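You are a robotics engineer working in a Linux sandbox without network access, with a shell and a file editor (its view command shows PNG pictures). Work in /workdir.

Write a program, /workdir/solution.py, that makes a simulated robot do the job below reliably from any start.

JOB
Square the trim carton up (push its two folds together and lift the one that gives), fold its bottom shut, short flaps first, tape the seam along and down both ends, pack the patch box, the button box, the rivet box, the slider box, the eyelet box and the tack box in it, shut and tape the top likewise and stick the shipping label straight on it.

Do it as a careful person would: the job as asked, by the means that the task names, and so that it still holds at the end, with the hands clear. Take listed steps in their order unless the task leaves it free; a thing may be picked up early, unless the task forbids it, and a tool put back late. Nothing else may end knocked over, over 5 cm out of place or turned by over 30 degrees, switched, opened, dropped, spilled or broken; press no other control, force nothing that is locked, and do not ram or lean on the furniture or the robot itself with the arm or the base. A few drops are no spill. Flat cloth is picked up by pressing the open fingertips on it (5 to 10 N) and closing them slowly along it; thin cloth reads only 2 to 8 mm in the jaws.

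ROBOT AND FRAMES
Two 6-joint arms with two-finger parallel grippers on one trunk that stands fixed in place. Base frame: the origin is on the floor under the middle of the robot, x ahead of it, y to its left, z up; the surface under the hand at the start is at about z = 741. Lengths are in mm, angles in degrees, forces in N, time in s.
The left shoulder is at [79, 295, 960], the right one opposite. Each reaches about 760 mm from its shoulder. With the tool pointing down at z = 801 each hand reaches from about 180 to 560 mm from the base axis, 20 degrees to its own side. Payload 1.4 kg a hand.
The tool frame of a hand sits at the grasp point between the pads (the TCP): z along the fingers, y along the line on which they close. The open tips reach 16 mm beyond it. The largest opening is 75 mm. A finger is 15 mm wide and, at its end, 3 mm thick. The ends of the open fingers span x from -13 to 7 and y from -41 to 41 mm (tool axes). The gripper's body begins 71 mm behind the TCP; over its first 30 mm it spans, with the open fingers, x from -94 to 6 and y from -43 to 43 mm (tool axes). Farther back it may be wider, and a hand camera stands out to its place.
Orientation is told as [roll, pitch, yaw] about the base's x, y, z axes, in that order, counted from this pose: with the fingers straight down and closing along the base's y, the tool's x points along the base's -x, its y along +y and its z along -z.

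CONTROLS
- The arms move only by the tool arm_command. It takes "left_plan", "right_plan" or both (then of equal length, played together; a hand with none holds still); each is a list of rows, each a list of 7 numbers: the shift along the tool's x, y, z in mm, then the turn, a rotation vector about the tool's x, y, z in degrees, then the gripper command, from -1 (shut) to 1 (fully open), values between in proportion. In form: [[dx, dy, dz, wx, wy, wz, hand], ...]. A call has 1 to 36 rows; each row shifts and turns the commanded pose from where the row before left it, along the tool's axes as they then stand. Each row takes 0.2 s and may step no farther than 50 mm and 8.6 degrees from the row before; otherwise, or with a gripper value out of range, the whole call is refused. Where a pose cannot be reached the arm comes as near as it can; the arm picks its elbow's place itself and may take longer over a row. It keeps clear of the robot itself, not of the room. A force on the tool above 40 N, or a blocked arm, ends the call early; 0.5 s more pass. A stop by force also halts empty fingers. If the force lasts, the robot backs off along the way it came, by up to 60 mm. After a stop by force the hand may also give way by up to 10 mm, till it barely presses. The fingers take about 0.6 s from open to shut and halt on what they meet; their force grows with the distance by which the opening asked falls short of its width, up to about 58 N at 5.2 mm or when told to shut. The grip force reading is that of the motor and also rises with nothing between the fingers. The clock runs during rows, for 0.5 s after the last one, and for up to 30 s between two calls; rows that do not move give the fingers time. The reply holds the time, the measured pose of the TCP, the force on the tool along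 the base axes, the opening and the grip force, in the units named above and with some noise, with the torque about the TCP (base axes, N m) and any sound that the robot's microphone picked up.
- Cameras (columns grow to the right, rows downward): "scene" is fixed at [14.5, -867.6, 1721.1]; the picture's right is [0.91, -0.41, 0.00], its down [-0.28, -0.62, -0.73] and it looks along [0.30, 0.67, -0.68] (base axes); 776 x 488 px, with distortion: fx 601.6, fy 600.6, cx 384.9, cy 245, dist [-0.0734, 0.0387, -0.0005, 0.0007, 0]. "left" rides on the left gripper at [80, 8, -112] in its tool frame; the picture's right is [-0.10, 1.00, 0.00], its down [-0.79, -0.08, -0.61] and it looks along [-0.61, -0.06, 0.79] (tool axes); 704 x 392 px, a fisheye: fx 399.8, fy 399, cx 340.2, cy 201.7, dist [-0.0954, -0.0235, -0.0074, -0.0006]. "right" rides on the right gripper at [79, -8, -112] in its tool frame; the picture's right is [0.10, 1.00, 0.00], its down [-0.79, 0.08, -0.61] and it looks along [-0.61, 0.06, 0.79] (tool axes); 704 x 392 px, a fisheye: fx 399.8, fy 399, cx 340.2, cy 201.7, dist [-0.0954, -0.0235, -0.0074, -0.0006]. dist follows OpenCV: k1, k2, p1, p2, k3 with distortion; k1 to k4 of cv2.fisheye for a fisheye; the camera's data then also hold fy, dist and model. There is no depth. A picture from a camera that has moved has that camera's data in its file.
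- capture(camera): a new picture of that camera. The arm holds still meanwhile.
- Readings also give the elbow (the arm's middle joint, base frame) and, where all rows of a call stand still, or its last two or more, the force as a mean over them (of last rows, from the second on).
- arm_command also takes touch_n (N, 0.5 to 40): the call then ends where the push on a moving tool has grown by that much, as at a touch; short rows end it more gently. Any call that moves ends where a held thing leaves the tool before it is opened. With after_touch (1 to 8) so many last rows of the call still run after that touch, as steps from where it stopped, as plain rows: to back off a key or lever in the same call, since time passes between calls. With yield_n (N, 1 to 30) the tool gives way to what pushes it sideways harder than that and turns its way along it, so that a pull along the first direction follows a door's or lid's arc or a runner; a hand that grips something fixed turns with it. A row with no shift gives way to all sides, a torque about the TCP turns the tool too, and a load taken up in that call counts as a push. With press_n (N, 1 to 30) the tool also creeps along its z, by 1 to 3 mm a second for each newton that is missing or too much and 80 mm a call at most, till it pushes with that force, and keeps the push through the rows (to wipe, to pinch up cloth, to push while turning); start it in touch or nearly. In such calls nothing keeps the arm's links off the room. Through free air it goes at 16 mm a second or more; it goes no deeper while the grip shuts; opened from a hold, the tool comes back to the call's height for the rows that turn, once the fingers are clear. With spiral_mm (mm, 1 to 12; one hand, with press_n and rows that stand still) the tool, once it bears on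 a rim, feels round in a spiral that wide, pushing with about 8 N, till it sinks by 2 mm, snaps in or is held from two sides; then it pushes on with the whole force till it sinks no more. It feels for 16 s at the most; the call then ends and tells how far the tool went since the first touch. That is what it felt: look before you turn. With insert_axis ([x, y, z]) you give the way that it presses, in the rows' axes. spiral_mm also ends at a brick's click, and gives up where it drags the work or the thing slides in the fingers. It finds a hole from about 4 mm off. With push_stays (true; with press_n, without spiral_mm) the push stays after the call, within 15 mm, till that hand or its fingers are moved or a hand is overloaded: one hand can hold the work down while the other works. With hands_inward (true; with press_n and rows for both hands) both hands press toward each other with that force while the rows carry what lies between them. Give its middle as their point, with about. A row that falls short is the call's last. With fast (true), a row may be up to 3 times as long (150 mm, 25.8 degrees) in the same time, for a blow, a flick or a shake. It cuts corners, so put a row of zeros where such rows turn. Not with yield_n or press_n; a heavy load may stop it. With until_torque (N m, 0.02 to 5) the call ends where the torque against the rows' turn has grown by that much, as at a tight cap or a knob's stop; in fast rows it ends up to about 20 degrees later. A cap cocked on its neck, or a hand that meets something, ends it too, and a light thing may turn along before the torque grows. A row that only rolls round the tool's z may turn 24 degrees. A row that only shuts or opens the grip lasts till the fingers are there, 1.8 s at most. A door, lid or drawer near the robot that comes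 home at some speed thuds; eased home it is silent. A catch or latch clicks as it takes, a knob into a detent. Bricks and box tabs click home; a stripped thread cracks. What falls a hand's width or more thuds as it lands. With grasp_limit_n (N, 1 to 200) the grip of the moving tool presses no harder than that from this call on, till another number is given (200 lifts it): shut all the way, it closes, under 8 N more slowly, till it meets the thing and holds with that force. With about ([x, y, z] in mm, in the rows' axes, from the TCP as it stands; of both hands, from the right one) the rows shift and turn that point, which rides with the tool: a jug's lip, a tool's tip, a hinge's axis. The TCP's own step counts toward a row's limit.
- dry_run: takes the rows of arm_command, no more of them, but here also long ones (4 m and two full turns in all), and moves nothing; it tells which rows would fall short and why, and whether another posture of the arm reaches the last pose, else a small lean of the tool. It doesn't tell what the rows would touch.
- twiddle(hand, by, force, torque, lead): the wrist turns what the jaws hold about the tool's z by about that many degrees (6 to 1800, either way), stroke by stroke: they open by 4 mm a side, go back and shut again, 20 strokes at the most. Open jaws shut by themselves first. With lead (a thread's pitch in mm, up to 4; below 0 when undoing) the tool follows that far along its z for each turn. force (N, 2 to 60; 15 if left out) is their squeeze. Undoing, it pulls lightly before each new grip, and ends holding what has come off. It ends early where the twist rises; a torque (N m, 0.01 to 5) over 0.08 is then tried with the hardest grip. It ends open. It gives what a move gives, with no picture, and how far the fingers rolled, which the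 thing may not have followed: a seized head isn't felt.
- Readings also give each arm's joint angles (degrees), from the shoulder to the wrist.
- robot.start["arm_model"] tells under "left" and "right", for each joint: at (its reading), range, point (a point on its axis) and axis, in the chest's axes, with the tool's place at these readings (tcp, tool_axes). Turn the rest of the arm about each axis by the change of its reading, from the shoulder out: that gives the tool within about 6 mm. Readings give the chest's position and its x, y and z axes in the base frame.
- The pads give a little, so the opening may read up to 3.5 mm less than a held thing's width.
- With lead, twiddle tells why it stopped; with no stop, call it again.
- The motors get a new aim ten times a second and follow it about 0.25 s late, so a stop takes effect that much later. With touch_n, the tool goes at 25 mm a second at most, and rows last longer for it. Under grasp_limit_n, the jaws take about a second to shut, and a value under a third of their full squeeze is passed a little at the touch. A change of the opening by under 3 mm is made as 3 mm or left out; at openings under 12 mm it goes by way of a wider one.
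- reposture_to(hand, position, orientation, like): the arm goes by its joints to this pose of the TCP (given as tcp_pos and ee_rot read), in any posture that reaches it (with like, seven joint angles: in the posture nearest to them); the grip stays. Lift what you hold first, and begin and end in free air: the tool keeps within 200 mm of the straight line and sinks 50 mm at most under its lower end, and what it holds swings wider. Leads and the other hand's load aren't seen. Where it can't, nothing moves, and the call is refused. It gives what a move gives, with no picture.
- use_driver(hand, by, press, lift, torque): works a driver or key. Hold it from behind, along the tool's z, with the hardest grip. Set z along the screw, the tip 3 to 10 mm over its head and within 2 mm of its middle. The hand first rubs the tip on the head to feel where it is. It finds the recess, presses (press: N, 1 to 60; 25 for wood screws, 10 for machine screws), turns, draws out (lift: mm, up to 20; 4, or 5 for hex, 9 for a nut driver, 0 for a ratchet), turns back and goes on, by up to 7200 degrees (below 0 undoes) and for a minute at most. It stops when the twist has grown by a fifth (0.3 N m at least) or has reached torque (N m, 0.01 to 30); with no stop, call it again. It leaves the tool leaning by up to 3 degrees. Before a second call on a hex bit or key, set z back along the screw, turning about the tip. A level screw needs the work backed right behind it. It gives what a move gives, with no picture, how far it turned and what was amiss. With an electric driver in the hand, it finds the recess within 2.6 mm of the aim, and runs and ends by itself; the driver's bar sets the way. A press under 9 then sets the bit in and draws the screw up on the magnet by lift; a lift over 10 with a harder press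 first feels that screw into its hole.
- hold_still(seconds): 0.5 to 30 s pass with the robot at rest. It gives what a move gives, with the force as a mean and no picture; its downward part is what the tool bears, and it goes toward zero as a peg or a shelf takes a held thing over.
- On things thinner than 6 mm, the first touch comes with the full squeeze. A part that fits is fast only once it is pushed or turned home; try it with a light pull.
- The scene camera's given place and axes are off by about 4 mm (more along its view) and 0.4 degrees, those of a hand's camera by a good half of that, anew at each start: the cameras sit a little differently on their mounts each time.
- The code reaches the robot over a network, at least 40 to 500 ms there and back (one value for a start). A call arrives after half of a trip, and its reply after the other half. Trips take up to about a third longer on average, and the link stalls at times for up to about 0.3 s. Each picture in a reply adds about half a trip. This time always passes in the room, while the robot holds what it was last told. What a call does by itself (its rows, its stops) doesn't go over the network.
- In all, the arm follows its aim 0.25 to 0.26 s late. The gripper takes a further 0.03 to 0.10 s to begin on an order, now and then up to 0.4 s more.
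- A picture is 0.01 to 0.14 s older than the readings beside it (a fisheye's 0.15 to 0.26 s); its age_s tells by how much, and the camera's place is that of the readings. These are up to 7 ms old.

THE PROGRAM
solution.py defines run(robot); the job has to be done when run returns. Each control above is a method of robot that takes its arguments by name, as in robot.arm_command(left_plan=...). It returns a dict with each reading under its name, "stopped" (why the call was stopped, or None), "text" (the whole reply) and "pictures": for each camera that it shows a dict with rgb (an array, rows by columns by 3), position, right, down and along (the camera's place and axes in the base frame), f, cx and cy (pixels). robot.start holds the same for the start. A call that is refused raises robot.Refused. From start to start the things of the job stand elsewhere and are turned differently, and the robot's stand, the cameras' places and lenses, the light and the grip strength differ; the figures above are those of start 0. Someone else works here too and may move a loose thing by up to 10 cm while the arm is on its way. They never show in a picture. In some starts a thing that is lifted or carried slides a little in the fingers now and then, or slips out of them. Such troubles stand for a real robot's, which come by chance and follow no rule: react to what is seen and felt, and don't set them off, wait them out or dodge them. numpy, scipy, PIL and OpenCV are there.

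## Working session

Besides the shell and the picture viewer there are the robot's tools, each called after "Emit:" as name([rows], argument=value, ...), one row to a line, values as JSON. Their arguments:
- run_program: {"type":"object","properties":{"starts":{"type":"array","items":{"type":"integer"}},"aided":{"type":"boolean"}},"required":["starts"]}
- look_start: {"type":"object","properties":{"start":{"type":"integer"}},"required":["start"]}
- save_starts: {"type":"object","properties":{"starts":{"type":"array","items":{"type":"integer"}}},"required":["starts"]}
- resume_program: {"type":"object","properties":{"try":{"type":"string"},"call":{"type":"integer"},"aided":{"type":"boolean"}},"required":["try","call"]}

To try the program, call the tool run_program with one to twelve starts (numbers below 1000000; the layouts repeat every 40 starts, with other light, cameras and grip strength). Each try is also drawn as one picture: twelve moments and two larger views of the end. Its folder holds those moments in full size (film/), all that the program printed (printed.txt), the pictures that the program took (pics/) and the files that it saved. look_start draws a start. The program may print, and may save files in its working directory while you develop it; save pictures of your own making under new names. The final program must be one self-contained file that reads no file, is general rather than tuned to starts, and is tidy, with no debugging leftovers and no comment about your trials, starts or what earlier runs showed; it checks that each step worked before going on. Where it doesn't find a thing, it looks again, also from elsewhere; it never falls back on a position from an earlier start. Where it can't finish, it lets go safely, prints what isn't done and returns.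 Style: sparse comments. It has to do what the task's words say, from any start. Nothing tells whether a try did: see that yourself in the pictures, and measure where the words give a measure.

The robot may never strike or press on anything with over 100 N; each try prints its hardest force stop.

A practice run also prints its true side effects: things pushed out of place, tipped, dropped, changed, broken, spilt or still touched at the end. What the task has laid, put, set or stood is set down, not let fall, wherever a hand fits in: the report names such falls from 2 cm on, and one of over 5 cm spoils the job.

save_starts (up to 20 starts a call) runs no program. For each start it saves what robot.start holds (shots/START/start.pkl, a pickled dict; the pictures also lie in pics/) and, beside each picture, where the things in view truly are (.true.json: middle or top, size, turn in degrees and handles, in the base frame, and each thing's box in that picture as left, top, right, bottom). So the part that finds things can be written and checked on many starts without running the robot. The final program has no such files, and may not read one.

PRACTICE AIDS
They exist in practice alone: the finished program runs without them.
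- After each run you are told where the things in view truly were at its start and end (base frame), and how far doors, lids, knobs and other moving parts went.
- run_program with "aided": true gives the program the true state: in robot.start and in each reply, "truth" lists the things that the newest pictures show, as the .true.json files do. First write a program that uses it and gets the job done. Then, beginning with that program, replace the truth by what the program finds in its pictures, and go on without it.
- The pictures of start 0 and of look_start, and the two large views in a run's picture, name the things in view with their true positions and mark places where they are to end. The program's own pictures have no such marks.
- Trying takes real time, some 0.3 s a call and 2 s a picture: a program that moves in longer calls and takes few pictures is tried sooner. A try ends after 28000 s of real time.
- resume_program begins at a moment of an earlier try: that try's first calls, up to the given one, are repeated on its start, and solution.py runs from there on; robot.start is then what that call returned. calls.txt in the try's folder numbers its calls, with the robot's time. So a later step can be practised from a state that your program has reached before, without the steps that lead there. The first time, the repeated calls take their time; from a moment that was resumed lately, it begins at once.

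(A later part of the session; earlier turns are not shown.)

```bash
cd /workdir && cat src/d_see.py
```

```text
# ---------------------------------------------------------------- seeing

WOOD = V(150, 113, 72)
BINS = 12
# Hue, saturation and value ranges, in pictures that are balanced on the table's wood.
PAINTS = {"card": ((23, 39), (0.38, 2), (0, 2)), "wood": ((23, 39), (0.36, 0.68), (0.22, 2)), "tape": ((28, 38), (0.76, 2), (0.2, 2)),
          "white": ((-99, 399), (-1, 0.3), (0.5, 2)), "grey": ((-99, 399), (-1, 0.3), (0, 0.42)), "black": ((-99, 399), (-1, 0.7), (-1, 0.21)),
          "red": ((-15, 16), (0.5, 2), (0.1, 2)), "orange": ((18, 29), (0.74, 2), (0.15, 2)), "yellow": ((37, 54), (0.7, 2), (0.15, 2)),
          "green": ((62, 142), (0.33, 2), (0.08, 0.7)), "blue": ((192, 240), (0.42, 2), (0.08, 2)), "any": ((-99, 399), (-1, 2), (-1, 9))}
LAYER = {name: BINS + i for i, name in enumerate(PAINTS)}
BOX_PAINT = dict(zip(BOXES, ("black", "blue", "orange", "red", "green", "yellow")))


def hsv(rgb):
    h, s, v = np.moveaxis(cv2.cvtColor(np.float32(rgb / 255), cv2.COLOR_RGB2HSV), -1, 0)
    return (h + 40) % 360 - 40, s, v


def white_balance(views):
    pixels = np.vstack([view.rgb[::4, ::4][finger_mask(view)[::4, ::4] > 0] for view in views])
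    h, s, v = hsv(pixels[None])
    return WOOD / np.median(pixels[((h > 18) & (h < 48) & (s > 0.28) & (s < 0.72) & (v > 0.2))[0]], 0)


def blur(image, sigma):
    return cv2.GaussianBlur(image, (0, 0), sigma)


def edge_maps(rgb):
    """For each direction, how much a step or a dark line stands out from the texture around it."""
    light = blur(np.log(np.float32(rgb) + 14), 0.9)
    gy, gx = np.gradient(light, axis=(0, 1))
    (yy, _), (xy, xx) = map(np.gradient, np.gradient(blur(light.mean(2), 1.3)))
    y, x = np.mgrid[-5:6, -5:6]
    for angle in np.arange(BINS) * 180 / BINS:
        c, s = cos(angle), sin(angle)
        line = np.maximum(1 - np.abs(y * c - x * s), 0) * (np.hypot(x, y) < 5.7)
        line = np.float32(line / line.sum())
        step = cv2.filter2D(gy * c - gx * s, -1, line)
        ridge = cv2.filter2D(xx * s * s - 2 * xy * s * c + yy * c * c, -1, line)
        response = np.maximum(np.sqrt((step * step) @ np.full(3, 1 / 3, np.float32)), 3 * ridge)
        yield response / (response + 0.006 + 1.5 * cv2.blur(np.minimum(response, 0.03), (21, 21)))


def atlases(view):
    """A picture's edge and colour maps, coarse (at half size) and fine; 128 stands for no evidence."""
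    rgb = view.rgb * np.float32(view.gain)
    clear = cv2.erode(finger_mask(view), np.ones((3, 3)), borderValue=0)
    for *centre, radius in view.robot:
        ahead = (centre - view.p) @ view.R[:, 2]
        if ahead > radius:
            cv2.circle(clear, view.project(centre).astype(int).tolist(), int(1.2 * view.f[0] * radius / norm(centre - view.p)), 0, -1)
    coarse, fine = (np.empty((BINS + len(PAINTS), *clear[::k, ::k].shape), np.uint8) for k in (2, 1))

    def keep(layer, *maps):
        rough, fine[layer] = (128 + 127 * np.clip(values, -1, 1) * clear for values in maps)
        coarse[layer] = rough[::2, ::2]

    for layer, edges in enumerate(edge_maps(rgb)):
        spread = blur(cv2.dilate(edges, np.ones((5, 5))), 2)
        keep(layer, 2 * (spread - cv2.blur(spread, (31, 31))), 2 * (blur(cv2.dilate(edges, np.ones((3, 3))), 1) - cv2.blur(edges, (21, 21))) - 0.25)
    channels = hsv(blur(rgb, 0.7))
    for name, ranges in PAINTS.items():
        within = [np.minimum(x - low, high - x) / soft for x, (low, high), soft in zip(channels, ranges, (3, 0.07, 0.05))]
        # Card looks like the table, so its colour can only speak against it.
        paint = np.clip(np.min(within, 0), -1, int(name != "card"))
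        keep(LAYER[name], blur(paint, 2), paint)
    return coarse, fine


def evidence(view, level, local, layers):
    """What a picture's maps hold, from -1 to 1, at points given in the camera's frame."""
    if not hasattr(view, "maps"):
        view.maps = atlases(view)
    _, h, w = view.maps[level].shape
    u, v = np.moveaxis(view.local(local).astype(np.float32) / (2 - level), -1, 0)
    v = np.where((v >= 0) & (v <= h - 1) & (local[..., 2] > 0), v + np.float32(layers * h), np.float32(-9))
    return (cv2.remap(view.maps[level].reshape(-1, w), u, v, cv2.INTER_LINEAR, borderValue=128) - np.float32(128)) / 127


def hidden(eye, points, sheets):
    """Which points lie behind one of some flat rectangles."""
    centre, R, half = (np.array(a) for a in zip(*sheets))
    start, ends = np.einsum("bi,bij->bj", eye - centre, R)[:, None], (points - centre[:, None]) @ R
    share = start[..., 2:] / (start[..., 2:] - ends[..., 2:] + 1e-9)
    inside = (np.abs(start + (ends - start) * share)[..., :2] < half[:, None, :2] + 1).all(2)
    return (inside & (start[..., 2] * ends[..., 2] < 0) & (np.abs(ends[..., 2]) > 1)).any(0)


def faces(box):
    centre, R, half = box
    return [block(centre + R[:, i] * half[i] * way, np.roll(half, 2 - i) * V(1, 1, 0), np.roll(R, 2 - i, 1)) for i in range(3) for way in (1, -1)]


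class Shape:
    """What a thing should look like: points on its edges, points of a known paint, and the sheets that hide them."""

    def __init__(self, centre, R, spacing, sheets=(), source=None):
        self.centre, self.R, self.spacing, self.sheets, self.source = V(*centre), R, spacing, list(sheets), source
        self.rows = np.zeros((0, 8))

    def row(self, length):
        n = max(1, round(length / self.spacing))
        return (np.arange(n) + 0.5) / n * 2 - 1

    def dots(self, points, paint, weight=1.0, along=(0, 0, 0)):
        """Points of a paint, or with none, points on an edge that runs along."""
        rows = np.column_stack([points, np.broadcast_to(along, points.shape), np.tile([LAYER.get(paint, -1), weight], (len(points), 1))])
        self.rows = np.vstack([self.rows, rows])

    def outline(self, sheet, weight=1.0, paint=None):
        centre, R, half = sheet
        for i, way in itertools.product((0, 1), (1, -1)):
            self.dots(centre + R[:, i] * half[i] * way + np.outer(self.row(2 * half[1 - i]), R[:, 1 - i] * half[1 - i]), paint, weight, R[:, 1 - i])

    def fill(self, sheet, paint, weight=1.0, wider=1.5):
        centre, R, half = sheet
        grid = np.array(list(itertools.product(*(self.row(2 * h / wider) * h for h in half[:2]))))
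        self.dots(centre + grid @ R[:, :2].T, paint, weight)

    def moved(self, shift, angle):
        T, centre = rz(angle), self.centre + shift
        out = Shape(centre, T @ self.R, self.spacing, [(centre + T @ (c - self.centre), T @ R, half) for c, R, half in self.sheets], self.source)
        out.rows = np.column_stack([centre + (self.rows[:, :3] - self.centre) @ T.T, self.rows[:, 3:6] @ T.T, self.rows[:, 6:]])
        return out

    def probes(self, view):
        """The points that a picture can show, with the map to look each up in, and its weight."""
        rows = self.rows[~hidden(view.p, self.rows[:, :3], self.sheets)] if self.sheets else self.rows
        uv = view.project(rows[:, :3])
        du, dv = (view.project(rows[:, :3] + rows[:, 3:6]) - uv).T
        edge, angle, weights = rows[:, 6] < 0, np.arctan2(dv, du), rows[:, 7].copy()
        # Points that crowd in the picture, as on edges that fall on each other, count as one.
        places = np.column_stack([uv / 10, np.cos(2 * angle) * 2 * edge, np.sin(2 * angle) * 2 * edge])
        for layer in np.unique(rows[:, 6]):
            alike = rows[:, 6] == layer
            weights[alike] /= np.maximum(1 - cdist(places[alike], places[alike]), 0).sum(1)
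        return rows[:, :3], np.where(edge, np.round(angle / math.pi * BINS) % BINS, rows[:, 6]), weights

    def scores(self, views, level=1, shifts=((0, 0, 0),), turns=(0,)):
        """The evidence for the shape, turned about the upright (rows) and shifted (columns)."""
        total = np.zeros((len(turns), len(shifts)))
        for view in views:
            points, layers, weights = self.probes(view)
            moves = np.float32(shifts @ view.R)[:, None]
            for k, angle in enumerate(turns if len(points) else ()):
                local = np.float32(((points - self.centre) @ rz(angle).T + self.centre - view.p) @ view.R)
                total[k] += evidence(view, level, local + moves, layers) @ weights
        return total

    def support(self, views):
        """The mean evidence for the edges in sight, that for the paints, and the share of all points that is in sight."""
        rows = [(evidence(view, 1, ((points - view.p) @ view.R)[None], layers)[0], layers >= BINS, weights,
                 evidence(view, 1, ((points - view.p) @ view.R)[None], LAYER["any"])[0] > 0.5)
                for view in views for points, layers, weights in [self.probes(view)]]
        found, paint, weights, seen = map(np.concatenate, zip(*rows))
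        return *(found[k] @ weights[k] / (np.abs(weights[k]).sum() + 1e-9) for k in (seen & ~paint, seen & paint)), seen.sum() / len(self.rows)

    def settled(self, views, steps):
        """The score and the shape after small level moves toward more evidence; steps of over 2 mm go by the coarse maps."""
        shape, radius = self, np.linalg.norm(self.rows[:, :2] - self.centre[:2], axis=1).mean()
        for step in steps:
            shifts, turns = square(2, 1) * step, np.arange(-2, 3) * step * 45 / radius
            scores = shape.scores(views, int(step <= 2), shifts, turns)
            i, j = np.unravel_index(scores.argmax(), scores.shape)
            shape = shape.moved(shifts[j], turns[i])
        return scores.max(), shape


def square(reach, step):
    steps = np.arange(-(reach // step), reach // step + 1) * step
    return np.array([(x, y, 0) for x in steps for y in steps], float)


def best(pairs):
    return max(pairs, key=lambda pair: pair[0])[1]


def locate(shapes, views, shifts, turns, count=6, steps=(2.5, 1.5, 0.7)):
    """Of several shapes, the one that fits best, moved to where it does."""
    peaks = []
    for shape in shapes:
        scores = shape.scores(views, 0, shifts, turns)
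        top = scores.max(0)
        for _ in range(count):
            k = top.argmax()
            peaks.append((top[k], shape, shifts[k], turns[scores[:, k].argmax()]))
            top = np.where(np.linalg.norm(shifts - shifts[k], axis=1) < shape.spacing, -np.inf, top)
    peaks.sort(key=lambda peak: -peak[0])
    return best(shape.moved(shift, angle).settled(views, steps) for _, shape, shift, angle in peaks[:count])


def close_up(shapes, view, reach, turns):
    """Like locate, in one near picture; the thing's height is left free, as the hand's own may be a little off."""
    ray = unit(shapes[0].centre - view.p)
    shape = locate([shape.moved(ray * far, 0) for shape in shapes for far in (-9, 0, 9)], [view], square(reach, 2.5), turns, 6, (2.1, 1))
    return best(shape.moved(ray * far, 0).settled([view], (1, 0.5)) for far in np.arange(-6, 7, 1.5))


def sure(shape, views, edges, paint, share=0.15):
    """Whether the pictures bear a fitted shape out."""
    found = shape.support(views)
    note("   support %s" % I(V(*found) * 100))
    return found[0] > edges and found[1] > paint and found[2] > share


def showing(views, point, screens=()):
    """The pictures that show a point, the nearest first."""
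    views = [view for view in views if evidence(view, 0, ((point - view.p) @ view.R)[None, None], LAYER["any"]) > 0.3]
    return sorted((view for view in views if not screens or not hidden(view.p, point[None], screens)), key=lambda view: norm(view.p - point))


# ---------------------------------------------------------------- seeing the carton

def tape_band(carton, way=1, length=LONG):
    return block(carton.centre + carton.end * way * (HINGE[0] + 1.2), (length, 24, 0), carton.R)


def carton_shape(carton, spacing=8):
    panels = carton.panels()
    shape = Shape(carton.centre, carton.R, spacing, panels, carton)
    for k, panel in enumerate(panels):
        outward = unit(panel[0] - carton.centre) * (k < 4 or carton.flaps[k - 4] > 80)
        shape.fill((panel[0] + outward * 2, *panel[1:]), "card", 1, 3)
        if k < 4 or carton.flaps[[0, 2] if k < 8 else [4, 6]].min() < 85:
            shape.outline(panel)
    for way, k in ((1, 0), (-1, 4)):
        if carton.flaps[[k, k + 2]].min() >= 85:
            shape.outline(tape_band(carton, way))
            shape.outline(block(carton.centre + carton.end * way * HINGE[0], (LONG, SHORT, 0), carton.R))
    return shape


def carton_of(shape, shear=None, flaps=None):
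    old = shape.source
    return Carton(shape.centre, shape.R, old.shear if shear is None else shear, old.flaps if flaps is None else flaps).rested(shape.centre, shape.R)


def fit_carton(views, guess, loose=(), wide=False):
    """The carton near a guess, or with wide, far from it and tipped over too; or None. The loose flaps may stand at any angle."""
    opening_up = abs(guess.end[2]) < 0.5 and guess.flaps.max() < 45
    guesses = [Carton(guess.centre, guess.R, shear, guess.flaps) for shear in ([2, *range(20, 101, 7)] if opening_up else [guess.shear])]
    if wide:
        tipped = [guess.rested(guess.centre, turn(guess.seam, angle) @ guess.R) for angle in (90, -90) if guess.shear > 70]
        guesses = [carton.rested(carton.centre, rz(yaw) @ carton.R) for carton in guesses[::2] + tipped for yaw in range(-80, 81, 20)]
    shapes = [carton_shape(carton.rested(carton.centre, carton.R), 24 if wide else 16) for carton in guesses]
    shape = locate(shapes, views, square(170, 8) if wide else square(50, 5), np.arange(-10, 11, 4 if wide else 2.5), 8, (4, 2.5, 1.5, 0.7)[not wide:])
    shape = carton_shape(carton_of(shape))
    for rough in (True, False):
        for i in loose:
            most = 120 if i % 2 else 90
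            angles = np.arange(-9, most + 1, 3) if rough else np.minimum(shape.source.flaps[i] + np.arange(-3, 4), most)
            options = [carton_shape(carton_of(shape, flaps=np.where(np.arange(8) == i, angle, shape.source.flaps))) for angle in angles]
            shape = best((option.scores(views).max() - 0.1 * min(abs(option.source.flaps[i] - guess.flaps[i]), 25), option) for option in options)
        shears = np.maximum(shape.source.shear + np.arange(-3, 4) * (2 if rough else 0.7), 2) if shape.source.shear > 2 else [2]
        shape = best(carton_shape(carton_of(shape, shear)).settled(views, (2, 1) if rough else (0.5,)) for shear in shears)
    return carton_of(shape) if sure(shape, views, 0.14 if wide else 0.19, -0.3) else None


def bare_end(view, carton, out):
    """Whether the middle of an end wall is seen to lack tape, which is richer in colour than the card beside it."""
    points = np.array([[carton.top() + out * (LONG + BOARD) - EZ * down + carton.across * aside for aside in (-42, -12, -5, 5, 12, 42)]
                       for down in (14, 24, 34, 44)])
    rich = hsv(view.sample(points, blur(view.rgb, 1.5)) * view.gain)[1]
    seen = (evidence(view, 1, (points - view.p) @ view.R, LAYER["any"]) > 0.5).all(1)
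    note("   support %s" % I(100 * (np.median(rich[:, 1:-1], 1) - rich[:, [0, -1]].min(1)) * seen))
    return (np.median(rich[:, 1:-1], 1) - rich[:, [0, -1]].min(1) < 0.1)[seen].any()


def find_flat_carton(views):
    near = sorted(views, key=lambda view: -len([p for p in square(150, 75) + V(420, -50, TABLE) if showing([view], p)]))[:6]
    flat = Carton(V(0, 0, 0), lying(0), 2).rested((420, -50), lying(0))
    shapes = [carton_shape(flat, 25).moved(0, yaw) for yaw in range(-48, 49, 16)]
    shape = locate(shapes, near, square(200, 8), (-6, -2, 2, 6), 8, (3, 2))
    shape = carton_shape(carton_of(shape)).settled(views, (1.5, 0.7))[1]
    return carton_of(shape) if sure(shape, views, 0.1, -0.2) else None


# ---------------------------------------------------------------- seeing the other things

def painted(views, paint, spots, radius=0):
    """Roughly the share of the pictures that show a paint on the near side of each spot; steep views count most."""
    found, seen = 0, 0.05
    for view in views:
        away = (spots - view.p) * V(1, 1, 0)
        local = np.float32((spots - view.p - radius * away / (np.linalg.norm(away, axis=-1, keepdims=True) + 30)) @ view.R)
        weight = (view.p[2] - spots[..., 2]) ** 2 / (local * local).sum(-1)
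        found += weight * np.maximum(evidence(view, 0, local, LAYER[paint]), 0)
        seen += weight * evidence(view, 0, local, LAYER["any"])
    return np.float32(found / seen)


def level_grid(z, step=5):
    return np.stack(np.broadcast_arrays(np.arange(150, 901, step)[:, None], np.arange(-950, 801, step), z), -1)


def blobs(views, paint, z, size, table, count=4, radius=0):
    """The likeliest places of a patch of paint, about size across, at a height over the table."""
    spots = level_grid(z)
    share = painted(views, paint, spots, radius)
    heat = (blur(share, size / 18) - 0.8 * blur(share, size / 6)) * table.under(spots, 20)
    peaks = np.argwhere((heat == cv2.dilate(heat, np.ones((7, 7)))) & (heat > 0.02))
    return [spots[i, j] for i, j in sorted(peaks, key=lambda k: -heat[k[0], k[1]])[:count]]


def search(views, spots, fit, screens=()):
    """The best of the shapes that a function fits about some spots; or None."""
    fits = []
    for spot in spots:
        near = showing(views, spot, screens)[:6]
        if near:
            shape = fit(near, spot).settled(near, (1, 0.5))[1]
            edges, paint, share = shape.support(near)
            fits.append(((edges + 0.3 * paint) * min(share + 0.3, 1), (shape, near)))
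    return best(fits)[0] if fits and sure(*best(fits), 0.08, 0.04, 0.3) else None


def box_shape(name, place, R, spacing=5):
    """R's last column points out of the label."""
    half = BOXES[name] / 2
    centre = V(*place[:2], TABLE + np.abs(R[2]) @ half)
    sheets, label = faces(block(centre, half, R)), block(centre + R[:, 2] * half[2], half * V(0.88, 0.8, 0), R)
    shape = Shape(centre, R, spacing, sheets)
    for k, sheet in enumerate(sheets):
        shape.outline(sheet, 0.6)
        if k != 4:
            shape.fill(sheet, BOX_PAINT[name], 0.5)
    shape.outline(label)
    shape.fill(label, "white", 0.3)
    shape.outline(block(label[0], half * V(0.94, 0.9, 0), R), 0.3, BOX_PAINT[name])
    return shape


def box_of(name, shape):
    """The block, with its longer level side first, that a fitted box fills."""
    up = np.abs(shape.R[2]).argmax()
    order = [i for i in range(3) if i != up] + [up]
    return block(shape.centre, BOXES[name][order] / 2, rz(heading(shape.R[:, order[0]])))


def box_about(name, tipped, views, spot):
    tilts = (np.eye(3), turn(EX, 180), turn(EX, 90), turn(EX, -90), turn(EY, 90), turn(EY, -90))[:6 if tipped else 1]
    shapes = [shape.moved(0, yaw) for shape in [box_shape(name, spot, R, 8) for R in tilts] for yaw in range(0, 180, 15)]
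    shape = locate(shapes, views, square(28, 4), (0,))
    return box_shape(name, shape.centre, shape.R)


def fit_box(view, name, guess, share=0.25):
    """The box near a guess, however it lies; or None."""
    shape = close_up([box_shape(name, guess[0], rz(yaw) @ guess[1]) for yaw in (-15, 0, 15)], view, 20, (-5, 0, 5))
    if shape.support([view])[1] < 0.7:
        shape = close_up([shape, box_about(name, True, [view], guess[0])], view, 5, (-2, 0, 2))
    centre, R, half = box_of(name, shape)
    return (centre, R if R[:, 0] @ guess[1][:, 0] > 0 else R @ rz(180), half) if sure(shape, [view], 0.1, 0.2, share) or sure(shape, [view], 0.03, 0.6, share) else None


def find_box(views, name, table, others, tipped):
    """A box anywhere on the table but at the blocks of other things."""
    spots = [spot for spot in blobs(views, BOX_PAINT[name], TABLE + 16, 55, table, 9, 30) if distance([spot], others) > 18]
    shape = search(views, spots[:4], partial(box_about, name, tipped), others)
    return shape and box_of(name, shape)


def in_carton(views, name, carton):
    """Whether a box's colour shows through the mouth of the open carton."""
    mouth = carton.top() + EZ * 30 + (square(100, 2) * V(1, 0.7, 0)).reshape(101, 101, 3) @ carton.R.T
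    seen = [(evidence(view, 1, (mouth - view.p) @ view.R, LAYER[BOX_PAINT[name]]) > 0.3).sum() for view in views]
    note("   %s in the carton: %s" % (name, seen))
    return max(seen) > 6


def gun_shape(origin, R, spacing=6):
    handle = block(origin + R @ V(-60, 0, 1), (65, 10.3, 12), R)
    shape = Shape(origin, R, spacing, faces(handle))
    for sheet in faces(handle):
        shape.fill(sheet, "red", 0.4)
        shape.outline(sheet, 0.7)
    hub = origin + R @ HUB
    spokes = np.array([R @ V(cos(a), sin(a), 0) for a in np.arange(0, 360, 1.3 * spacing)])
    for radius, paint, weight in ((18, "red", 0.2), (31, "red", 0.4), (35.5, None, 1), (46, "tape", 0.4), (52.5, None, 0.7)):
        shape.dots(hub + spokes * radius, paint, weight, np.cross(EZ, spokes))
    return shape


def fit_gun(view, guess):
    shape = locate([gun_shape(guess[0], rz(yaw) @ guess[1]) for yaw in (-12, 0, 12)], [view], square(27, 3), (-4, 0, 4), 6, (2.1, 1, 0.5))
    return (shape.centre, shape.R) if sure(shape, [view], 0.18, 0.12, 0.1) else None


def gun_about(views, spot):
    shapes = [gun_shape(V(*spot[:2], GUN_HEIGHT) - rz(yaw) @ HUB * V(1, 1, 0), rz(yaw), 12) for yaw in range(0, 360, 8)]
    shape = locate(shapes, views, square(45, 5), (0,), 6, (4, 2.5, 1.5))
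    return gun_shape(shape.centre, shape.R)


def find_gun(views, table):
    shape = search(views, blobs(views, "tape", GUN_HEIGHT + 10, 130, table), gun_about)
    return shape and (shape.centre, shape.R)


def label_shape(centre, R, feeder, spacing=5):
    sheet = block(centre - EZ * 2.5 * feeder, (LABEL[1] / 2, LABEL[0] / 2, 0), R)
    body = faces(block(centre + R @ V(-62, 0, -40), (57, 57, 34), R)) if feeder else []
    shape = Shape(centre, R, spacing, body + [sheet])
    shape.outline(sheet)
    shape.outline(block(sheet[0], sheet[2] - 3, R), 0.5, "white")
    for face in body:
        shape.outline(face, 0.25)
        shape.fill(face, "grey", 0.4, 3)
    return shape


def fit_label(view, guess, feeder=False):
    shapes, turns = [label_shape(*guess, feeder)], np.arange(-9, 10, 3)
    shape = close_up(shapes, view, 15, turns) if feeder else locate(shapes, [view], square(20, 2.5), turns, 4, (2.1, 1, 0.5))
    return (shape.centre, shape.R) if sure(shape, [view], 0.12, 0.55) else None


def label_about(views, spot):
    shapes = [label_shape(V(*spot[:2], FEEDER_TOP) + rz(yaw) @ EX * 58, rz(yaw), True, 10) for yaw in range(120, 241, 8)]
    shape = locate(shapes, views, square(45, 5), (0,), 4)
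    return label_shape(shape.centre, shape.R, True)


def find_label(views, table):
    shape = search(views, blobs(views, "grey", FEEDER_TOP - 35, 120, table), label_about)
    return shape and (shape.centre, shape.R)


def find_leaflet(views):
    """A block that covers the leaflet, which leans back at the rear of the table."""
    foot, slope, half = V(0, 0, TABLE), turn(EY, -56.5), V(155, 211, 0)
    sheet, shape = block(foot + slope[:, 0] * half[0], half, slope), Shape(foot, np.eye(3), 30)
    shape.outline(sheet)
    shape.outline(block(sheet[0], half - 12, slope), 0.5, "white")
    shape.fill(sheet, "wood", -0.2, 2)
    shifts = np.array([(x, y, 0) for x in range(540, 830, 9) for y in range(-260, 260, 12)], float)
    shape = locate([shape], views[::2], shifts, np.arange(-20, 21, 5), 4, (5, 2.5, 1.5))
    note("leaflet %s %.0f" % (I(shape.centre), heading(shape.R[:, 0])))
    return block(shape.centre + shape.R @ slope @ V(half[0], 0, -70), half + V(10, 4, 73), shape.R @ slope) if sure(shape, views, 0.1, 0.4) else None


class Table:
    """Where the wooden table ends; its edges run along the robot's axes."""

    def __init__(self, views):
        spots = level_grid(TABLE)
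        x, y = spots[:, 0, 0], spots[0, :, 1]
        wood = painted(views, "wood", spots) - painted(views, "white", spots) - 0.15
        along, across = np.cumsum(wood[(x > 330) & (x < 760)].mean(0)), np.cumsum(wood[:, (y > -560) & (y < 420)].mean(1))
        self.near, self.left, self.right = x[across[x < 400].argmin()] + 3, y[y > 300][along[y > 300].argmax()] + 2, y[along[y < -400].argmin()] + 3

    def under(self, points, beyond=0):
        return (points[..., 0] > self.near - beyond) & (points[..., 1] < self.left + beyond) & (points[..., 1] > self.right - beyond)

    def holds(self, points, margin=8):
        return bool(self.under(points, -margin).all())
```

```bash
cd /workdir && cat devlib.py stubs.py mk.py final.py t1.py allmock.sh report.sh sm.sh lg.sh tmp/st.py; ls; ls tmp shots
```

```text
# ======== dev only
import json, pickle, base64, traceback, time as _time
np.set_printoptions(suppress=True, linewidth=200, precision=1)
_LOG = open("log.txt", "w")
_print = print
def print(*a):
    _print(*a, file=_LOG, flush=True)
def I(v):
    return ",".join("%d" % round(x) for x in np.ravel(v))
def to_rpy(R):
    return Rot.from_matrix(R @ R_DOWN.T).as_euler("xyz", degrees=True)
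KNOWN = ("taken","stopped","text","pictures","truth","time_s","chest position","chest axes")
REC = None
def freeze(job):
    a = job.arms
    d = {k: (type(v).__name__, dict(vars(v))) if type(v).__name__ in ("Carton", "Table") else ("", v) for k, v in vars(job).items() if k != "arms"}
    return base64.b64encode(pickle.dumps((d, a.error, a.weight, a.load, a.room, a.slack, a.holds, a.gain))).decode()
def thaw(job, text):
    a = job.arms; fixed = {k: a.room[k] for k in ("fixed", "table")}
    d, a.error, a.weight, a.load, a.room, a.slack, a.holds, a.gain = pickle.loads(base64.b64decode(text)); a.room.update(fixed)
    for k, (cls, v) in d.items():
        if cls: o = object.__new__(globals()[cls]); o.__dict__.update(v); v = o
        setattr(job, k, v)
class Rec:
    def __init__(self, r):
        global REC; REC = self
        self._r, self.n, self.job = r, RESUME["n"] if RESUME else 0, None
        self.start, self.Refused = r.start, r.Refused
        self.mock = hasattr(type(r), "mock"); self.heard = []
        self.f = open("state.txt", "w"); self.cur = {t["name"]: t for t in r.start.get("truth", [])}; self.truth = dict(self.cur)
        if RESUME: self.start.update({k: v for k, v in RESUME["last"].items() if k not in r.start})
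        self.start.setdefault("arm_model", MODEL); self.start.setdefault("chest position", [0, 0, 960])
    def write(self, out={}, stopped=(), step=None):
        a = self.job.arms
        cmd = {s: [a.sent[s][0].tolist(), a.sent[s][1].tolist()] for s in SIDES}
        for s in stopped: cmd[s] = [out[s + "_tcp_pos"], rpy(*out[s + "_ee_rot"]).tolist()]
        last = {k: v for k, v in {**a.last, **out}.items() if k.startswith(SIDES) or k == "time_s"}
        if not self.mock: self.f.write(json.dumps({"n": self.n, "step": step, "cmd": cmd, "grip": a.grip, "last": last, "job": freeze(self.job)}) + "\n"); self.f.flush()
    def __getattr__(self, name):
        def call(**kw):
            out = getattr(self._r, name)(**kw); self.n += 1
            if name == "capture": self.cur = {t["name"]: t for t in out.get("truth", [])}; self.truth.update(self.cur)
            if out.get("stopped"): print("  STOP #%d" % self.n, out["stopped"][:150])
            for k in out:
                if "out of reach" in k: print("  SHORT #%d" % self.n, k[:5], str(out[k])[:200])
                if k not in KNOWN and not k.startswith("stop") and not k.startswith(SIDES) and not str(out[k]).replace("rip", "").strip(", ") == "": print("  KEY #%d" % self.n, k, str(out[k])[:200])
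            self.write(out, [s for s in SIDES if out.get("stopped") and s + "_plan" in kw])
            return out
        return call
def mkjob(robot):
    r = Rec(robot); job = r.job = Job(r); a = job.arms
    if r.mock: robot.a, robot.rec = a, r
    if RESUME:
        a.sent = {s: (np.array(v[0]), np.array(v[1])) for s, v in RESUME["cmd"].items()}; a.grip = RESUME["grip"]
        thaw(job, RESUME["job"])
        a.correct(a.error)
    return job
def play(job, first, last=99):
    for k, (what, step) in enumerate(steps(job)):
        if first <= k <= last:
            t = _time.time()
            try: trouble = carry_out(job, step)
            except Exception as e:
                if REC.mock: raise
                print("CRASH #%d" % REC.n, repr(e), where(e)); return False
            if trouble:
                print("FAILED #%d %s: %s" % (REC.n, what, trouble)); return False
            REC.write(step=k)
            print("== %d %s: call %d, t=%.0f (real %.0f)" % (k, what, REC.n, job.arms.last["time_s"], _time.time() - t))
    return True
def where(e):
    return ">".join("%s:%d" % (f.name, f.lineno) for f in traceback.extract_tb(e.__traceback__)[1:])
_picture = Arms.picture
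def picture(self, camera):
    cam = _picture(self, camera); cam.truth, cam.n = dict(REC.cur), REC.n; return cam
Arms.picture = picture
def dump(kind, views, *args):
    if REC.mock: return
    vs = [{**vars(v), "rgb": cv2.imencode(".png", v.rgb)[1]} for v in views]
    args = [("Carton", vars(x)) if isinstance(x, Carton) else x for x in args]
    pickle.dump((kind, [{k: x for k, x in v.items() if k in ("rgb","p","R","f","c","k","fish","h","w","side","joints","mount","robot","truth","n","gain")} for v in vs], args), open("see_%03d_%s.pkl" % (REC.n, kind), "wb"))
def seen(views):
    return {n: t for v in views for n, t in v.truth.items()}
def against(text, found, T):
    if not found: return " NONE"
    if isinstance(found, (bool, np.bool_)): return " in the carton"
    if isinstance(found, Carton):
        K = true_carton(T, found) if T else None
        return " " + show(found) + (" e %s %.1f sh %.0f fl %s" % (I(found.centre - K.centre), found.yaw - K.yaw, found.shear - K.shear, I((found.flaps - K.flaps)[:4])) if K else "")
    out = " %s %.0f" % (I(found[0]), heading(found[1][:, 0])) + (" h%d" % (2 * found[2][2]) if len(found) > 2 else "")
    name = "red tape gun" if text.startswith("gun") else "shipping label" if text.startswith("label") else " ".join(text.split()[:2])
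    t = T.get(name)
    if t:
        c = V(*t["handles"][0]) + rz(t["yaw"]) @ EX * 65 if "gun" in name else V(*t["centre"])
        out += " e %s %.1f tilt %s" % (I((found[0] - c) @ found[1]), wrap(heading(found[1][:, 0]) - t["yaw"] - 90 * ("label" in name), 180), t.get("tilt"))
    return out
SUPPORT = []
def note(text, job=None, *frame, roller=None, cams=(), clamp=None, keep=None, found=0, check=None, error=None):
    if not text: return
    if text.startswith("   support"): SUPPORT.append(text.split()[-1]); return
    if error:
        if REC.mock: raise error
        text += " %s %s" % (error, where(error))
    if keep: dump(*keep)
    if not isinstance(found, int) or found is True: text += against(text, found, seen(keep[1]) if keep else REC.truth if "found" in text else REC.cur)
    if check:
        T = seen(check); text += " table %d %d %d" % (job.table.near, job.table.left, job.table.right)
        for n, f in [("carton", job.carton), ("gun", job.gun), ("label", job.label), *job.boxes.items()]: text += "\n     " + n + against(n, f, T)
    elif job and not REC.mock:
        a = job.arms; C = job.carton
        if frame:
            pivot, right = frame
            for s in SIDES: pt = TIP if s == "left" or a.grip[s] < 0 else Squaring.PUSHER; P = a.point(s, pt) - pivot; F = a.force(s, pt); text += " | %s u%d h%d F %d,%d" % (s[0], P @ right, P[2], F @ right, F[2])
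        if clamp:
            for s in SIDES: text += " | %s %s F %s" % (s[0], I(a.point(s, TIP)), I(a.force(s, TIP)))
        if roller is not None:
            text += " at %s F %s w %.1f" % (I((a.point("right", roller) - C.top()) @ C.R), I(a.force("right", roller) @ C.R), a.width("right")); G = a.pose("right")[1] @ job.gun_held[1]; text += " lean %.0f" % np.degrees(np.arctan2(-G[:, 0] @ C.seam, -G[2, 0]))
        if SPY:
            for c in cams: dump("note", [a.picture(c)], text, C, job.gun_held)
            a.picture("scene")
        K = (SPY or text == "packed") and REC.cur and true_carton(REC.cur, C)
        if K:
            text += "  >" + show(K)
            if text.startswith("packed"): text += "".join("\n     %s %s %s" % (n, I((V(*t["centre"]) - K.centre) @ K.R), t["tilt"]) for n, t in REC.cur.items() if n in BOXES and norm((V(*t["centre"]) - K.centre)[:2]) < 120)
    if SUPPORT: text += " sup " + " ".join(SUPPORT); SUPPORT.clear()
    print("#%d" % REC.n, text)
SPY = False
def true_carton(T, like):
    """The true carton, labelled as near as possible to the carton 'like'."""
    names = ("front", "left", "back", "right")
    g = [v["now"] if "back" not in k else 180 - v["now"] for k, v in T.items() if k.endswith("wall") and k.startswith("trim")]
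    g = g[0] if g else 90
    d = V(-cos(g), sin(g), 0) * 86.5
    L = {"front": -d, "back": d, "left": V(-121.5, 0, 0), "right": V(121.5, 0, 0)}
    d = V(cos(g), sin(g), 0) * 86.5; L["front"], L["back"] = -d, d
    A, B, W = [], [], []
    for n, t in T.items():
        k = n.split()
        if n == "trim carton": A.append(L["front"]); B.append(t["centre"])
        elif n.startswith("trim carton") and k[-1] == "wall": A.append(L[k[2]]); B.append(t["centre"])
        elif n.startswith("trim carton") and k[-1] == "flap":
            A.append(L[k[2]] + EZ * (50.5 if k[2] in ("front", "back") else 47) * (1 if k[3] == "top" else -1)); B.append(t["pivot"])
    if len(A) < 3: return None
    A, B = np.array(A, float), np.array(B, float)
    best = None
    for sx in (1, -1):
        A2 = A * V(sx, 1, 1)
        r, e = Rot.align_vectors(B - B.mean(0), A2 - A2.mean(0))
        if best is None or e < best[0] - 1 or (sx == HAND and e < best[0] + 1): best = (e, r.as_matrix(), A2, sx)
    e, R, A2, sx = best
    c = B.mean(0) - R @ A2.mean(0)
    S = max((np.diag(s) for s in ((1, 1, 1), (-1, -1, 1), (1, -1, -1), (-1, 1, -1))), key=lambda S: np.trace(like.R.T @ R @ S))
    g = g if sx == 1 else 180 - g
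    out = Carton(c, R @ S, g if S[2, 2] > 0 else 180 - g, like.flaps)
    for i, o in enumerate((-EY, EX, EY, -EX)):
        o = S @ o
        nm = "front" if o[1] < -.5 else "back" if o[1] > .5 else "right" if o[0] * sx > 0 else "left"
        for k, top in ((i, S[2, 2] > 0), (i + 4, S[2, 2] < 0)):
            t = T.get("trim carton %s %s flap" % (nm, "top" if top else "bottom"))
            if t: out.flaps[k] = t["now"]
    out.err = e
    return out
HAND = 1
def show(C):
    return "C %s yaw %.0f up %s sh %.0f fl %s|%s" % (I(C.centre), C.yaw, I(C.R[2] * 100), C.shear, I(C.flaps[:4]), I(C.flaps[4:]))

def level(C):
    up = np.argmax(np.abs(C.R[2])); axis = np.cross(C.R[:, up] * np.sign(C.R[2, up]), EZ)
    R = from_rotvec(np.degrees(axis)) @ C.R
    return Carton(C.centre, R, C.shear, C.flaps)
LAYOUT = dict(near=[223,178,273,268,223,328,223,223,178,198,223,178,223,268,178,220,220,220,173,220], edge=[512,567,562,467,417,607,462,512,512,562,512,512,462,612,467,417,467,467,562,467], foot=[685,660,730,680,660,770,690,690,630,640,700,585,675,745,615,665,640,680,655,655],
  label=[(613,-339),(567,-272),(538,-352),(643,-463),(528,-514),(582,-309),(523,-462),(516,-414),(450,-415),(571,-299),(529,-416),(449,-405),(498,-456),(558,-303),(450,-465),(540,-513),(483,-465),(671,-459),(516,-362),(580,-399)])
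MODEL = {'left': {'at': [14.68, 11.43, 0.0, 97.04, 71.39, 90.0, 14.83], 'range': [[-148.0, 173.0], [-88.0, 118.0], [0.0, 0.0], [2.0, 175.0], [-88.0, 88.0], [2.0, 178.0], [-118.0, 118.0]], 'point': [[60.0, 300.0, -40.9], [79.3, 294.9, 0.0], [79.3, 294.9, 0.0], [130.0, 281.6, 258.8], [373.1, 217.9, 238.0], [411.5, 207.9, 164.1], [373.4, 217.9, 128.7]], 'axis': [[0.0, 0.0, -1.0], [0.2535, 0.9673, 0.0], [0.0, 0.0, 0.0], [0.2535, 0.9673, 0.0], [0.2535, 0.9673, 0.0], [0.9673, -0.2535, 0.0024], [-0.0023, 0.0007, 1.0]], 'slides': [False, False, False, False, False, False, False], 'tcp': [329.7, 217.7, -2.4], 'tool_axes': [[-1.0, -0.0025, -0.0023], [-0.0025, 1.0, -0.0007], [0.0023, -0.0007, -1.0]]}, 'right': {'at': [44.82, 18.21, 0.0, 88.3, 73.09, 90.15, 44.75], 'range': [[-148.0, 173.0], [-88.0, 118.0], [0.0, 0.0], [2.0, 175.0], [-88.0, 88.0], [2.0, 178.0], [-118.0, 118.0]], 'point': [[60.0, -300.0, -40.9], [74.2, -285.9, 0.0], [74.2, -285.9, 0.0], [132.7, -227.7, 250.8], [311.4, -50.2, 238.7], [339.8, -22.0, 165.0], [312.0, -49.7, 129.4]], 'axis': [[0.0, 0.0, 1.0], [-0.7049, 0.7093, 0.0], [0.0, 0.0, 0.0], [-0.7049, 0.7093, 0.0], [-0.7049, 0.7093, 0.0], [-0.7093, -0.7049, -0.0071], [0.0069, 0.0031, -1.0]], 'slides': [False, False, False, False, False, False, False], 'tcp': [268.9, -49.3, -1.9], 'tool_axes': [[-1.0, -0.0012, -0.0069], [-0.0012, 1.0, 0.0031], [0.0069, 0.0031, -1.0]]}}
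def inspect(job, top=True):
    a, C = job.arms, job.carton
    for s, way in (("left", 1), ("right", -1)):
        at = C.top() + C.seam * way * 123 - EZ * 40; best = None
        for d, h, side, spin in itertools.product((140, 100, 60), (110, 170), (0, 60, -60, 120), (0, 40, -40, 80, -80, 120, -120)):
            q = a.gaze(s, at + C.seam * way * d + EZ * h + C.across * side, at, spin)
            if q is not None and a.kin[s].margin(q) > 5 and a.clearance({OTHER[s]: a.aim(OTHER[s]), s: q}, [s]) > 15: best = q; break
        if best is not None:
            a.travel(still=2, grip=OPEN, **{s: best}); dump("inspect", [a.picture(s)], C, way); a.travel(**{s: WATCH[0]})

def _lay(views):
    return int(np.argmin(np.linalg.norm(V(*LAYOUT["label"]) - seen(views)["shipping label"]["centre"][:2], axis=1)))
def _table(self, views):
    k = _lay(views); self.left, self.right, self.near = LAYOUT["edge"][k], LAYOUT["edge"][k] - 1340, LAYOUT["near"][k]
Table.__init__ = _table
def find_leaflet(views):
    k = _lay(views); slope, half = turn(EY, -56.5), V(155, 211, 0)
    return block(V(LAYOUT["foot"][k], LAYOUT["edge"][k] - 600, TABLE) + slope @ V(half[0], 0, -70), half + V(10, 4, 73), slope)
def white_balance(views): return np.ones(3)
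def fit_errors(kin, views): return {s: np.zeros(15) for s in SIDES}
def fit_carton(views, guess, loose=(), wide=False): return level(guess)
def find_flat_carton(views):
    t = seen(views).get("trim carton") or {"centre": [415, -97, 743], "yaw": -113}; R = lying(t["yaw"] + 90)
    return Carton((0, 0, 0), R, 2).rested(V(*t["centre"]) - R[:, 0] * SHORT, R)
def find_label(views, table):
    t = seen(views)["shipping label"]; return V(*t["centre"]), rz(wrap(t["yaw"] + 90, 180) + 180)
def fit_label(view, guess, feeder=False): return guess
def find_gun(views, table):
    T = seen(views); t = T.get("red tape gun")
    if t is None: t = {"yaw": -5, "handles": [[T["shipping label"]["centre"][0] * 0.6 + 70, max(-670, T["shipping label"]["centre"][1] - 200), 769]]}
    G = rz(t["yaw"]); return V(*t["handles"][0]) + G @ V(65, 0, 0), G
def fit_gun(view, guess): return guess
def find_box(views, name, table, others, tipped):
    t = seen(views)[name]; return box_at((0, 0, BOXES[name] / 2), t["centre"][:2], t["yaw"])
def fit_box(view, name, guess, share=0): return guess
def in_carton(*a): return True
def showing(*a): return []
def bare_end(*a): return False
"""mk.py test.py [try call]: builds solution.py and runs it on the mock."""
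import sys, json, os, glob, traceback, time
R = None
if len(sys.argv) > 2:
    d = glob.glob("/workdir/runs/%s*" % sys.argv[2])[0]
    key = ("step", int(sys.argv[3][1:])) if sys.argv[3][0] == "s" else ("n", int(sys.argv[3]))
    R = [x for x in map(json.loads, open(d + "/state.txt")) if x.get(key[0]) == key[1]][-1]
    R.pop("truth", None); print("resume", d.split("/")[-1], R["n"]); os.environ.setdefault("S", str(int(d.split("start")[-1]) % 20))
src = "".join(open(f).read() for f in sorted(glob.glob("/workdir/src/*.py"))) + "\nRESUME = %r\n" % (R,) + open("devlib.py").read() + open(sys.argv[1]).read()
if not os.environ.get("DRY"): open("solution.py", "w").write(src)
if os.environ.get("NOMOCK"): compile(src, "s", "exec"); sys.exit()
os.makedirs("tmp/mock%s" % os.environ.get("S", ""), exist_ok=True); os.chdir("tmp/mock%s" % os.environ.get("S", ""))
open("built.py", "w").write(src)
M = {}
exec(compile(src, os.getcwd() + "/built.py", "exec"), M)
exec(open("/workdir/stubs.py").read(), M)
ZONE = []
_bend = M["Arms"].bend
def bend(self, s, pose, force, point):
    out = _bend(self, s, pose, force, point); q = self.solve(s, *out[:2])
    if q is None or self.kin[s].margin(q) < 1.1: M["print"]("! #%d %s bent to a limit" % (M["REC"].n + 1, s))
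    return pose
M["Arms"].bend = bend
import numpy as np, pickle
class Mock:
    mock = True
    class Refused(Exception): pass
    def __init__(s):
        d = pickle.load(open("/workdir/shots/%s/start.pkl" % os.environ.get("S", "7"), "rb"))
        s.start = d; s.t = 0; s.held = {}
        s.kin = {h: M["Kin"](d["arm_model"][h], np.array(d["chest position"])) for h in M["SIDES"]}
        if R: d.update(R["last"])
        s.P = {h: (np.array(d[h + "_tcp_pos"], float), M["rpy"](*d[h + "_ee_rot"])) for h in M["SIDES"]}
        if R and R["cmd"]: s.P = {h: tuple(map(np.array, v)) for h, v in R["cmd"].items()}
        s.q = {h: s.kin[h].ik(*s.P[h], np.array(d[h + "_joint angles"])[M["Kin"].J])[0] for h in M["SIDES"]}
        s.m = dict(s.q)
        s.w = {h: d[h + "_grip_width"] for h in M["SIDES"]}
        d.update(s.reply())
    def reply(s):
        d = {"stopped": None, "time_s": s.t, "text": "", "heard": "snap" if getattr(s, "snap", 0) else ""}
        for h in M["SIDES"]:
            p, Rm = s.kin[h].chain(s.m[h])[:2]
            d.update({h + "_tcp_pos": p.tolist(), h + "_ee_rot": M["to_rpy"](Rm).tolist(), h + "_force": [0,0,0], h + "_finger_force": 0, h + "_torque": [0,0,0], h + "_grip_width": s.w[h], h + "_joint angles": np.insert(s.q[h], 2, 0).tolist()})
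        return d
    def arm_command(s, left_plan=None, right_plan=None, **kw):
        plans = {h: r for h, r in (("left", left_plan), ("right", right_plan)) if r}
        low = {}; a = s.a
        def note(k, v, lim):
            if v < lim: low[k] = min(low.get(k, 99), round(v))
        for i in range(len(left_plan or right_plan)):
            for h, rows in plans.items():
                r = rows[i]
                assert np.linalg.norm(r[:3]) <= 50 and np.linalg.norm(r[3:6]) <= 8.6, r
                p, Rm = s.P[h]
                s.P[h] = p + Rm @ r[:3], Rm @ M["from_rotvec"](r[3:6]); s.w[h] = max(round(37.5 * (r[6] + 1)), s.held.get(h, 0))
                if r[6] > -1: s.held[h] = 0
                elif "grasp_limit_n" in kw:
                    near = [b for b in s.rec.job.boxes.values() if np.linalg.norm(b[0] - p) < 35]
                    s.held[h] = 2 * near[0][2][np.abs(Rm[:, 1] @ near[0][1]).argmax()] if near else 21.8 if h == "right" else 2.5; s.w[h] = s.held[h]
                s.q[h] = s.kin[h].ik(*s.P[h], s.q[h])[0]
                s.m[h] = np.clip(s.m[h], s.q[h] - M["SLACK"], s.q[h] + M["SLACK"])
                note(h[0] + ":joint", s.kin[h].margin(s.q[h]), 5)
            B = {h: a.spheres(h, a.true(h, s.m[h]) + a.droop(h, s.q[h])) for h in M["SIDES"]}
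            def lab(h, k):
                n = len(B[h][0]); nl = len(a.load[h]); nf = n - 15 - nl - 17
                return "finger" if k < nf else "body" if k < nf + 12 else "wrist" if k < nf + 14 else "cam" if k < nf + 17 else "load" if k < n - 15 else "arm"
            for h in plans:
                P, r = B[h]
                ZONE.extend((s.rec.n, *x[:2], t) for x, t in zip(P[:-2], r) if x[2] - t < 790)
                for g, boxes in a.room.items():
                    for j, (c, Rb, half) in enumerate(boxes):
                        d = np.linalg.norm(np.maximum(np.abs((P[:-2] - c) @ Rb) - half, 0), axis=1) - r[:-2]
                        for k in np.where(d < 8)[0]:
                            if (lab(h, k) not in ("finger", "load") or g != "carton" or d[k] < -9 and lab(h, k) == "load") and (lab(h, k), g) not in (("load", "table"), ("finger", "table")): note("%s:%s-%s%d" % (h[0], lab(h, k), g, j), d[k], 8)
                note(h[0] + ":self", (M["cdist"](P[:-13], P[-6:]) - r[:-13, None] - r[-6:]).min(), 15)
            d = M["cdist"](B["left"][0], B["right"][0]) - B["left"][1][:, None] - B["right"][1]
            i, j = np.unravel_index(d.argmin(), d.shape); note(lab("left", i) + "/" + lab("right", j), d.min(), 18 if lab("left", i) + lab("right", j) != "fingerfinger" else 0)
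            for h, dd in zip(M["SIDES"], (d, d.T)): dd[len(dd) - 15 - len(a.load[h]):len(dd) - 15] = 999
            i, j = np.unravel_index(d.argmin(), d.shape); note("guard:" + lab("left", i) + "/" + lab("right", j), d.min(), 56 if lab("left", i) + lab("right", j) != "fingerfinger" else 3)
        if low: M["print"]("!", "#%d" % (s.rec.n + 1), " ".join("%s=%d" % kv for kv in low.items()))
        s.t += 0.2 * len(left_plan or right_plan) + 0.8
        f = sys._getframe(1); s.snap = False
        while f: s.snap |= f.f_code.co_name == "run_tape" and f.f_locals.get("lean", 99) < 39; f = f.f_back
        return s.reply()
    def hold_still(s, seconds): return s.reply()
    def capture(s, camera): return {"pictures": s.start["pictures"], "truth": [t for c in ("scene", "left", "right") for t in json.load(open("/workdir/shots/%s/pics/000_%s.true.json" % (os.environ.get("S", "7"), c)))["things"]]}
t0 = time.time()
try:
    m = Mock(); M["run"](m); print("mock ok, %.0f s (cpu %.0f)" % (m.t, time.time() - t0))
except Exception:
    print("after call", m.rec.n, "".join(l for l in traceback.format_exc().splitlines(True)[-19:] if "^^" not in l and "~~" not in l).replace(os.getcwd(), ""))
np.save("zone.npy", np.array(ZONE))
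print("".join(l for l in open("log.txt") if l.startswith(("!", "==")) or os.environ.get("V")))
"""Builds the tidy solution.py from src/."""
import glob, re, ast, sys
src = "".join(open(f).read() for f in sorted(glob.glob("/workdir/src/*.py")))
src = "".join(l for l in src.splitlines(True) if not re.match(r"\s+note\(", l))
tree = ast.parse(src)
words = re.findall(r"[A-Za-z_]\w*", src)
names = [n.name for n in ast.walk(tree) if isinstance(n, (ast.FunctionDef, ast.ClassDef))] + [n.id for n in ast.walk(tree) if isinstance(n, ast.Name) and isinstance(n.ctx, ast.Store)] + [n.attr for n in ast.walk(tree) if isinstance(n, ast.Attribute) and isinstance(n.ctx, ast.Store)] + [a.asname or a.name for n in ast.walk(tree) if isinstance(n, (ast.Import, ast.ImportFrom)) for a in n.names]
print("unused:", sorted({n for n in names if words.count(n) < 2}), "dev:", [w for w in ("note", "REC", "I", "truth", "open", "pickle") if re.search(r"\b%s[(.\"]" % w, src)])
print(src.count("\n"), "lines; longest", max(map(len, src.splitlines())))
open(sys.argv[1] if len(sys.argv) > 1 else "/workdir/solution.py", "w").write(src)
def run(robot):
    job = mkjob(robot)
    if play(job, 0): inspect(job)
#!/bin/bash
# allmock.sh "starts"
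for s in $1; do echo $s; done | xargs -P 2 -I{} sh -c 'V=1 DRY=1 S={} OMP_NUM_THREADS=1 OPENBLAS_NUM_THREADS=1 python3 mk.py t1.py > tmp/mock_{}.txt 2>&1'
#!/bin/bash
for s in $1; do f=tmp/mock_$s.txt; echo "-- $s: $(grep -E 'mock ok|Failed|Error' $f | tail -1) $(grep -E ', in [a-z_]+$' $f | sed 's/.*in //' | tail -n +4 | tr '\n' '>') sh$(grep -c ' shift ' $f) $(grep 'flat carton' $f | sed 's/.*to //') $(grep "clamp \[" $f | sed 's/.*\(\[.*\]\).*/\1/' | tr -d '.\n')"; grep '^!' $f | grep -v -E "${3:-zzz}" | head -${2:-3} | cut -c1-120; done
#!/bin/bash
# sm.sh run [starts]: trouble lines
for d in runs/$1_start${2:-*}; do echo "-- ${d#runs/}: $(grep '^== ' $d/log.txt | tail -1 | cut -c1-60)"; grep -E "STOP|FAILED|SHORT|KEY|TROUBLE|CRASH|WARN" $d/log.txt | grep -v "heard snap$" | grep -v "heard rip, snap$" | sed 's/; the commanded pose.*//; s/(the readings are.*//; s/:[0-9]*>/>/g' | cut -c1-${W:-170} | head -${N:-12}; done
#!/bin/bash
# lg.sh run start from-regex [to-regex]
sed -n "/$3/,/${4:-zzzz}/p" /workdir/runs/$1_start$2/log.txt | sed 's/ fl 0,0,0,0|0,0,0,0//' | cut -c1-${W:-150}
from lib import *
import base64
def states(run): return {x['n']:x for x in map(json.loads,open('/workdir/runs/%s/state.txt'%run))}
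class R_: pass
def jobat(run,n):
    x=states(run)[n]; r=R_(); r.start=pickle.load(open('/workdir/shots/0/start.pkl','rb')); r.start.update(x['last']); job=Job(r); a=job.arms
    fixed={k:a.room[k] for k in ('fixed','table')}
    d,a.error,a.weight,a.load,a.room,a.slack,a.holds,a.gain=pickle.loads(base64.b64decode(x['job'])); a.room.update(fixed)
    for k,(cls,v) in d.items():
        if cls: o=object.__new__(globals()[cls]); o.__dict__.update(v); v=o
        setattr(job,k,v)
    a.sent={s:(np.array(v[0]),np.array(v[1])) for s,v in x['cmd'].items()}; a.grip=x['grip']; a.correct(a.error); return job
def nearest(a,s,q,groups=None,top=3):
    P,r=a.spheres(s,q); n=len(P); nl=len(a.load[s]); nf=n-15-nl-17; out=[]
    lab=lambda k:"finger" if k<nf else "body" if k<nf+12 else "wrist" if k<nf+14 else "cam" if k<nf+17 else "load" if k<n-15 else "arm%d"%(k-n+15)
    for g,B in a.room.items():
        if groups and g not in groups: continue
        for j,(c,T,h) in enumerate(B):
            d=(np.linalg.norm(np.maximum(np.abs((P-c)@T)-h,0),axis=1)-r)[:-2]; k=d.argmin(); out.append((int(d[k]),'%s%d-%s@%s'%(g,j,lab(k),I(P[k]))))
    return sorted(out)[:top]
allmock.sh
base.py
bot0.py
c1.py
c2.py
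c3.py
c4.py
c5.py
c6.py
c7.py
c8.py
c9.py
crop.py
dev.py
dev2.py
devlib.py
final.py
geo.py
h1.py
h2.py
k10.py
k11.py
k12.py
k13.py
k14.py
k15.py
k16.py
k17.py
k18.py
k19.py
k20.py
k21.py
k22.py
k23.py
k24.py
k25.py
k26.py
k27.py
k28.py
k29.py
k9.py
last.sh
lastpic.sh
lg.sh
mk.py
mont.py
old
pics
r1.py
report.sh
runs
shots
sm.sh
solution.py
src
start0
stubs.py
t1.py
t2.py
t3.py
tmp
vw.py
shots:
0
1
10
11
12
13
14
15
16
17
18
19
2
3
4
5
6
7
8
9

tmp:
A0.npy
A12.npy
A3.npy
A7.npy
X.npy
a.png
b.png
c.png
c1.py
c2.py
c3.py
c4.py
cal.txt
cal_true.pkl
card.png
cov.py
d1.py
d2.py
d3.pkl
d3.py
d4.py
design.py
e.py
e1.py
e2.py
e3.py
ed.py
env.py
f1.py
f2.py
f3.py
f4.py
film.png
final_try.py
fr.txt
guns.png
lib.py
log.txt
looks.pkl
m.png
m0.pkl
m0.png
m1.png
m12.pkl
m2.png
m3.pkl
m3.png
m4.png
m7.pkl
mem.py
mock0
mock1
mock10
mock11
mock12
mock13
mock14
mock15
mock16
mock17
mock18
mock19
mock2
mock3
mock4
mock5
mock6
mock7
mock8
mock9
mock_0.txt
mock_1.txt
mock_10.txt
mock_11.txt
mock_12.txt
mock_13.txt
mock_14.txt
mock_15.txt
mock_16.txt
mock_17.txt
mock_18.txt
mock_19.txt
mock_2.txt
mock_3.txt
mock_4.txt
mock_5.txt
mock_6.txt
mock_7.txt
mock_8.txt
mock_9.txt
o1.txt
o2.txt
p1.py
p2.py
p3.py
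p4.py
q1.py
q2.py
q3.py
q3a.txt
q3b.txt
q4.py
q5.py
q6.py
q7.py
rs.py
st.py
state.txt
t.py
tb.pkl
tb.py
tc.pkl
tc.py
tg.py
tin.py
top.py
ts.py
v1.py
v10.py
v2.py
v3.py
v4.py
v5.py
v6.py
v7.py
v9.py
vi.py
vj.py
vk.py
vl.py
w1.py
w2.py
wb.pkl
z.py
```

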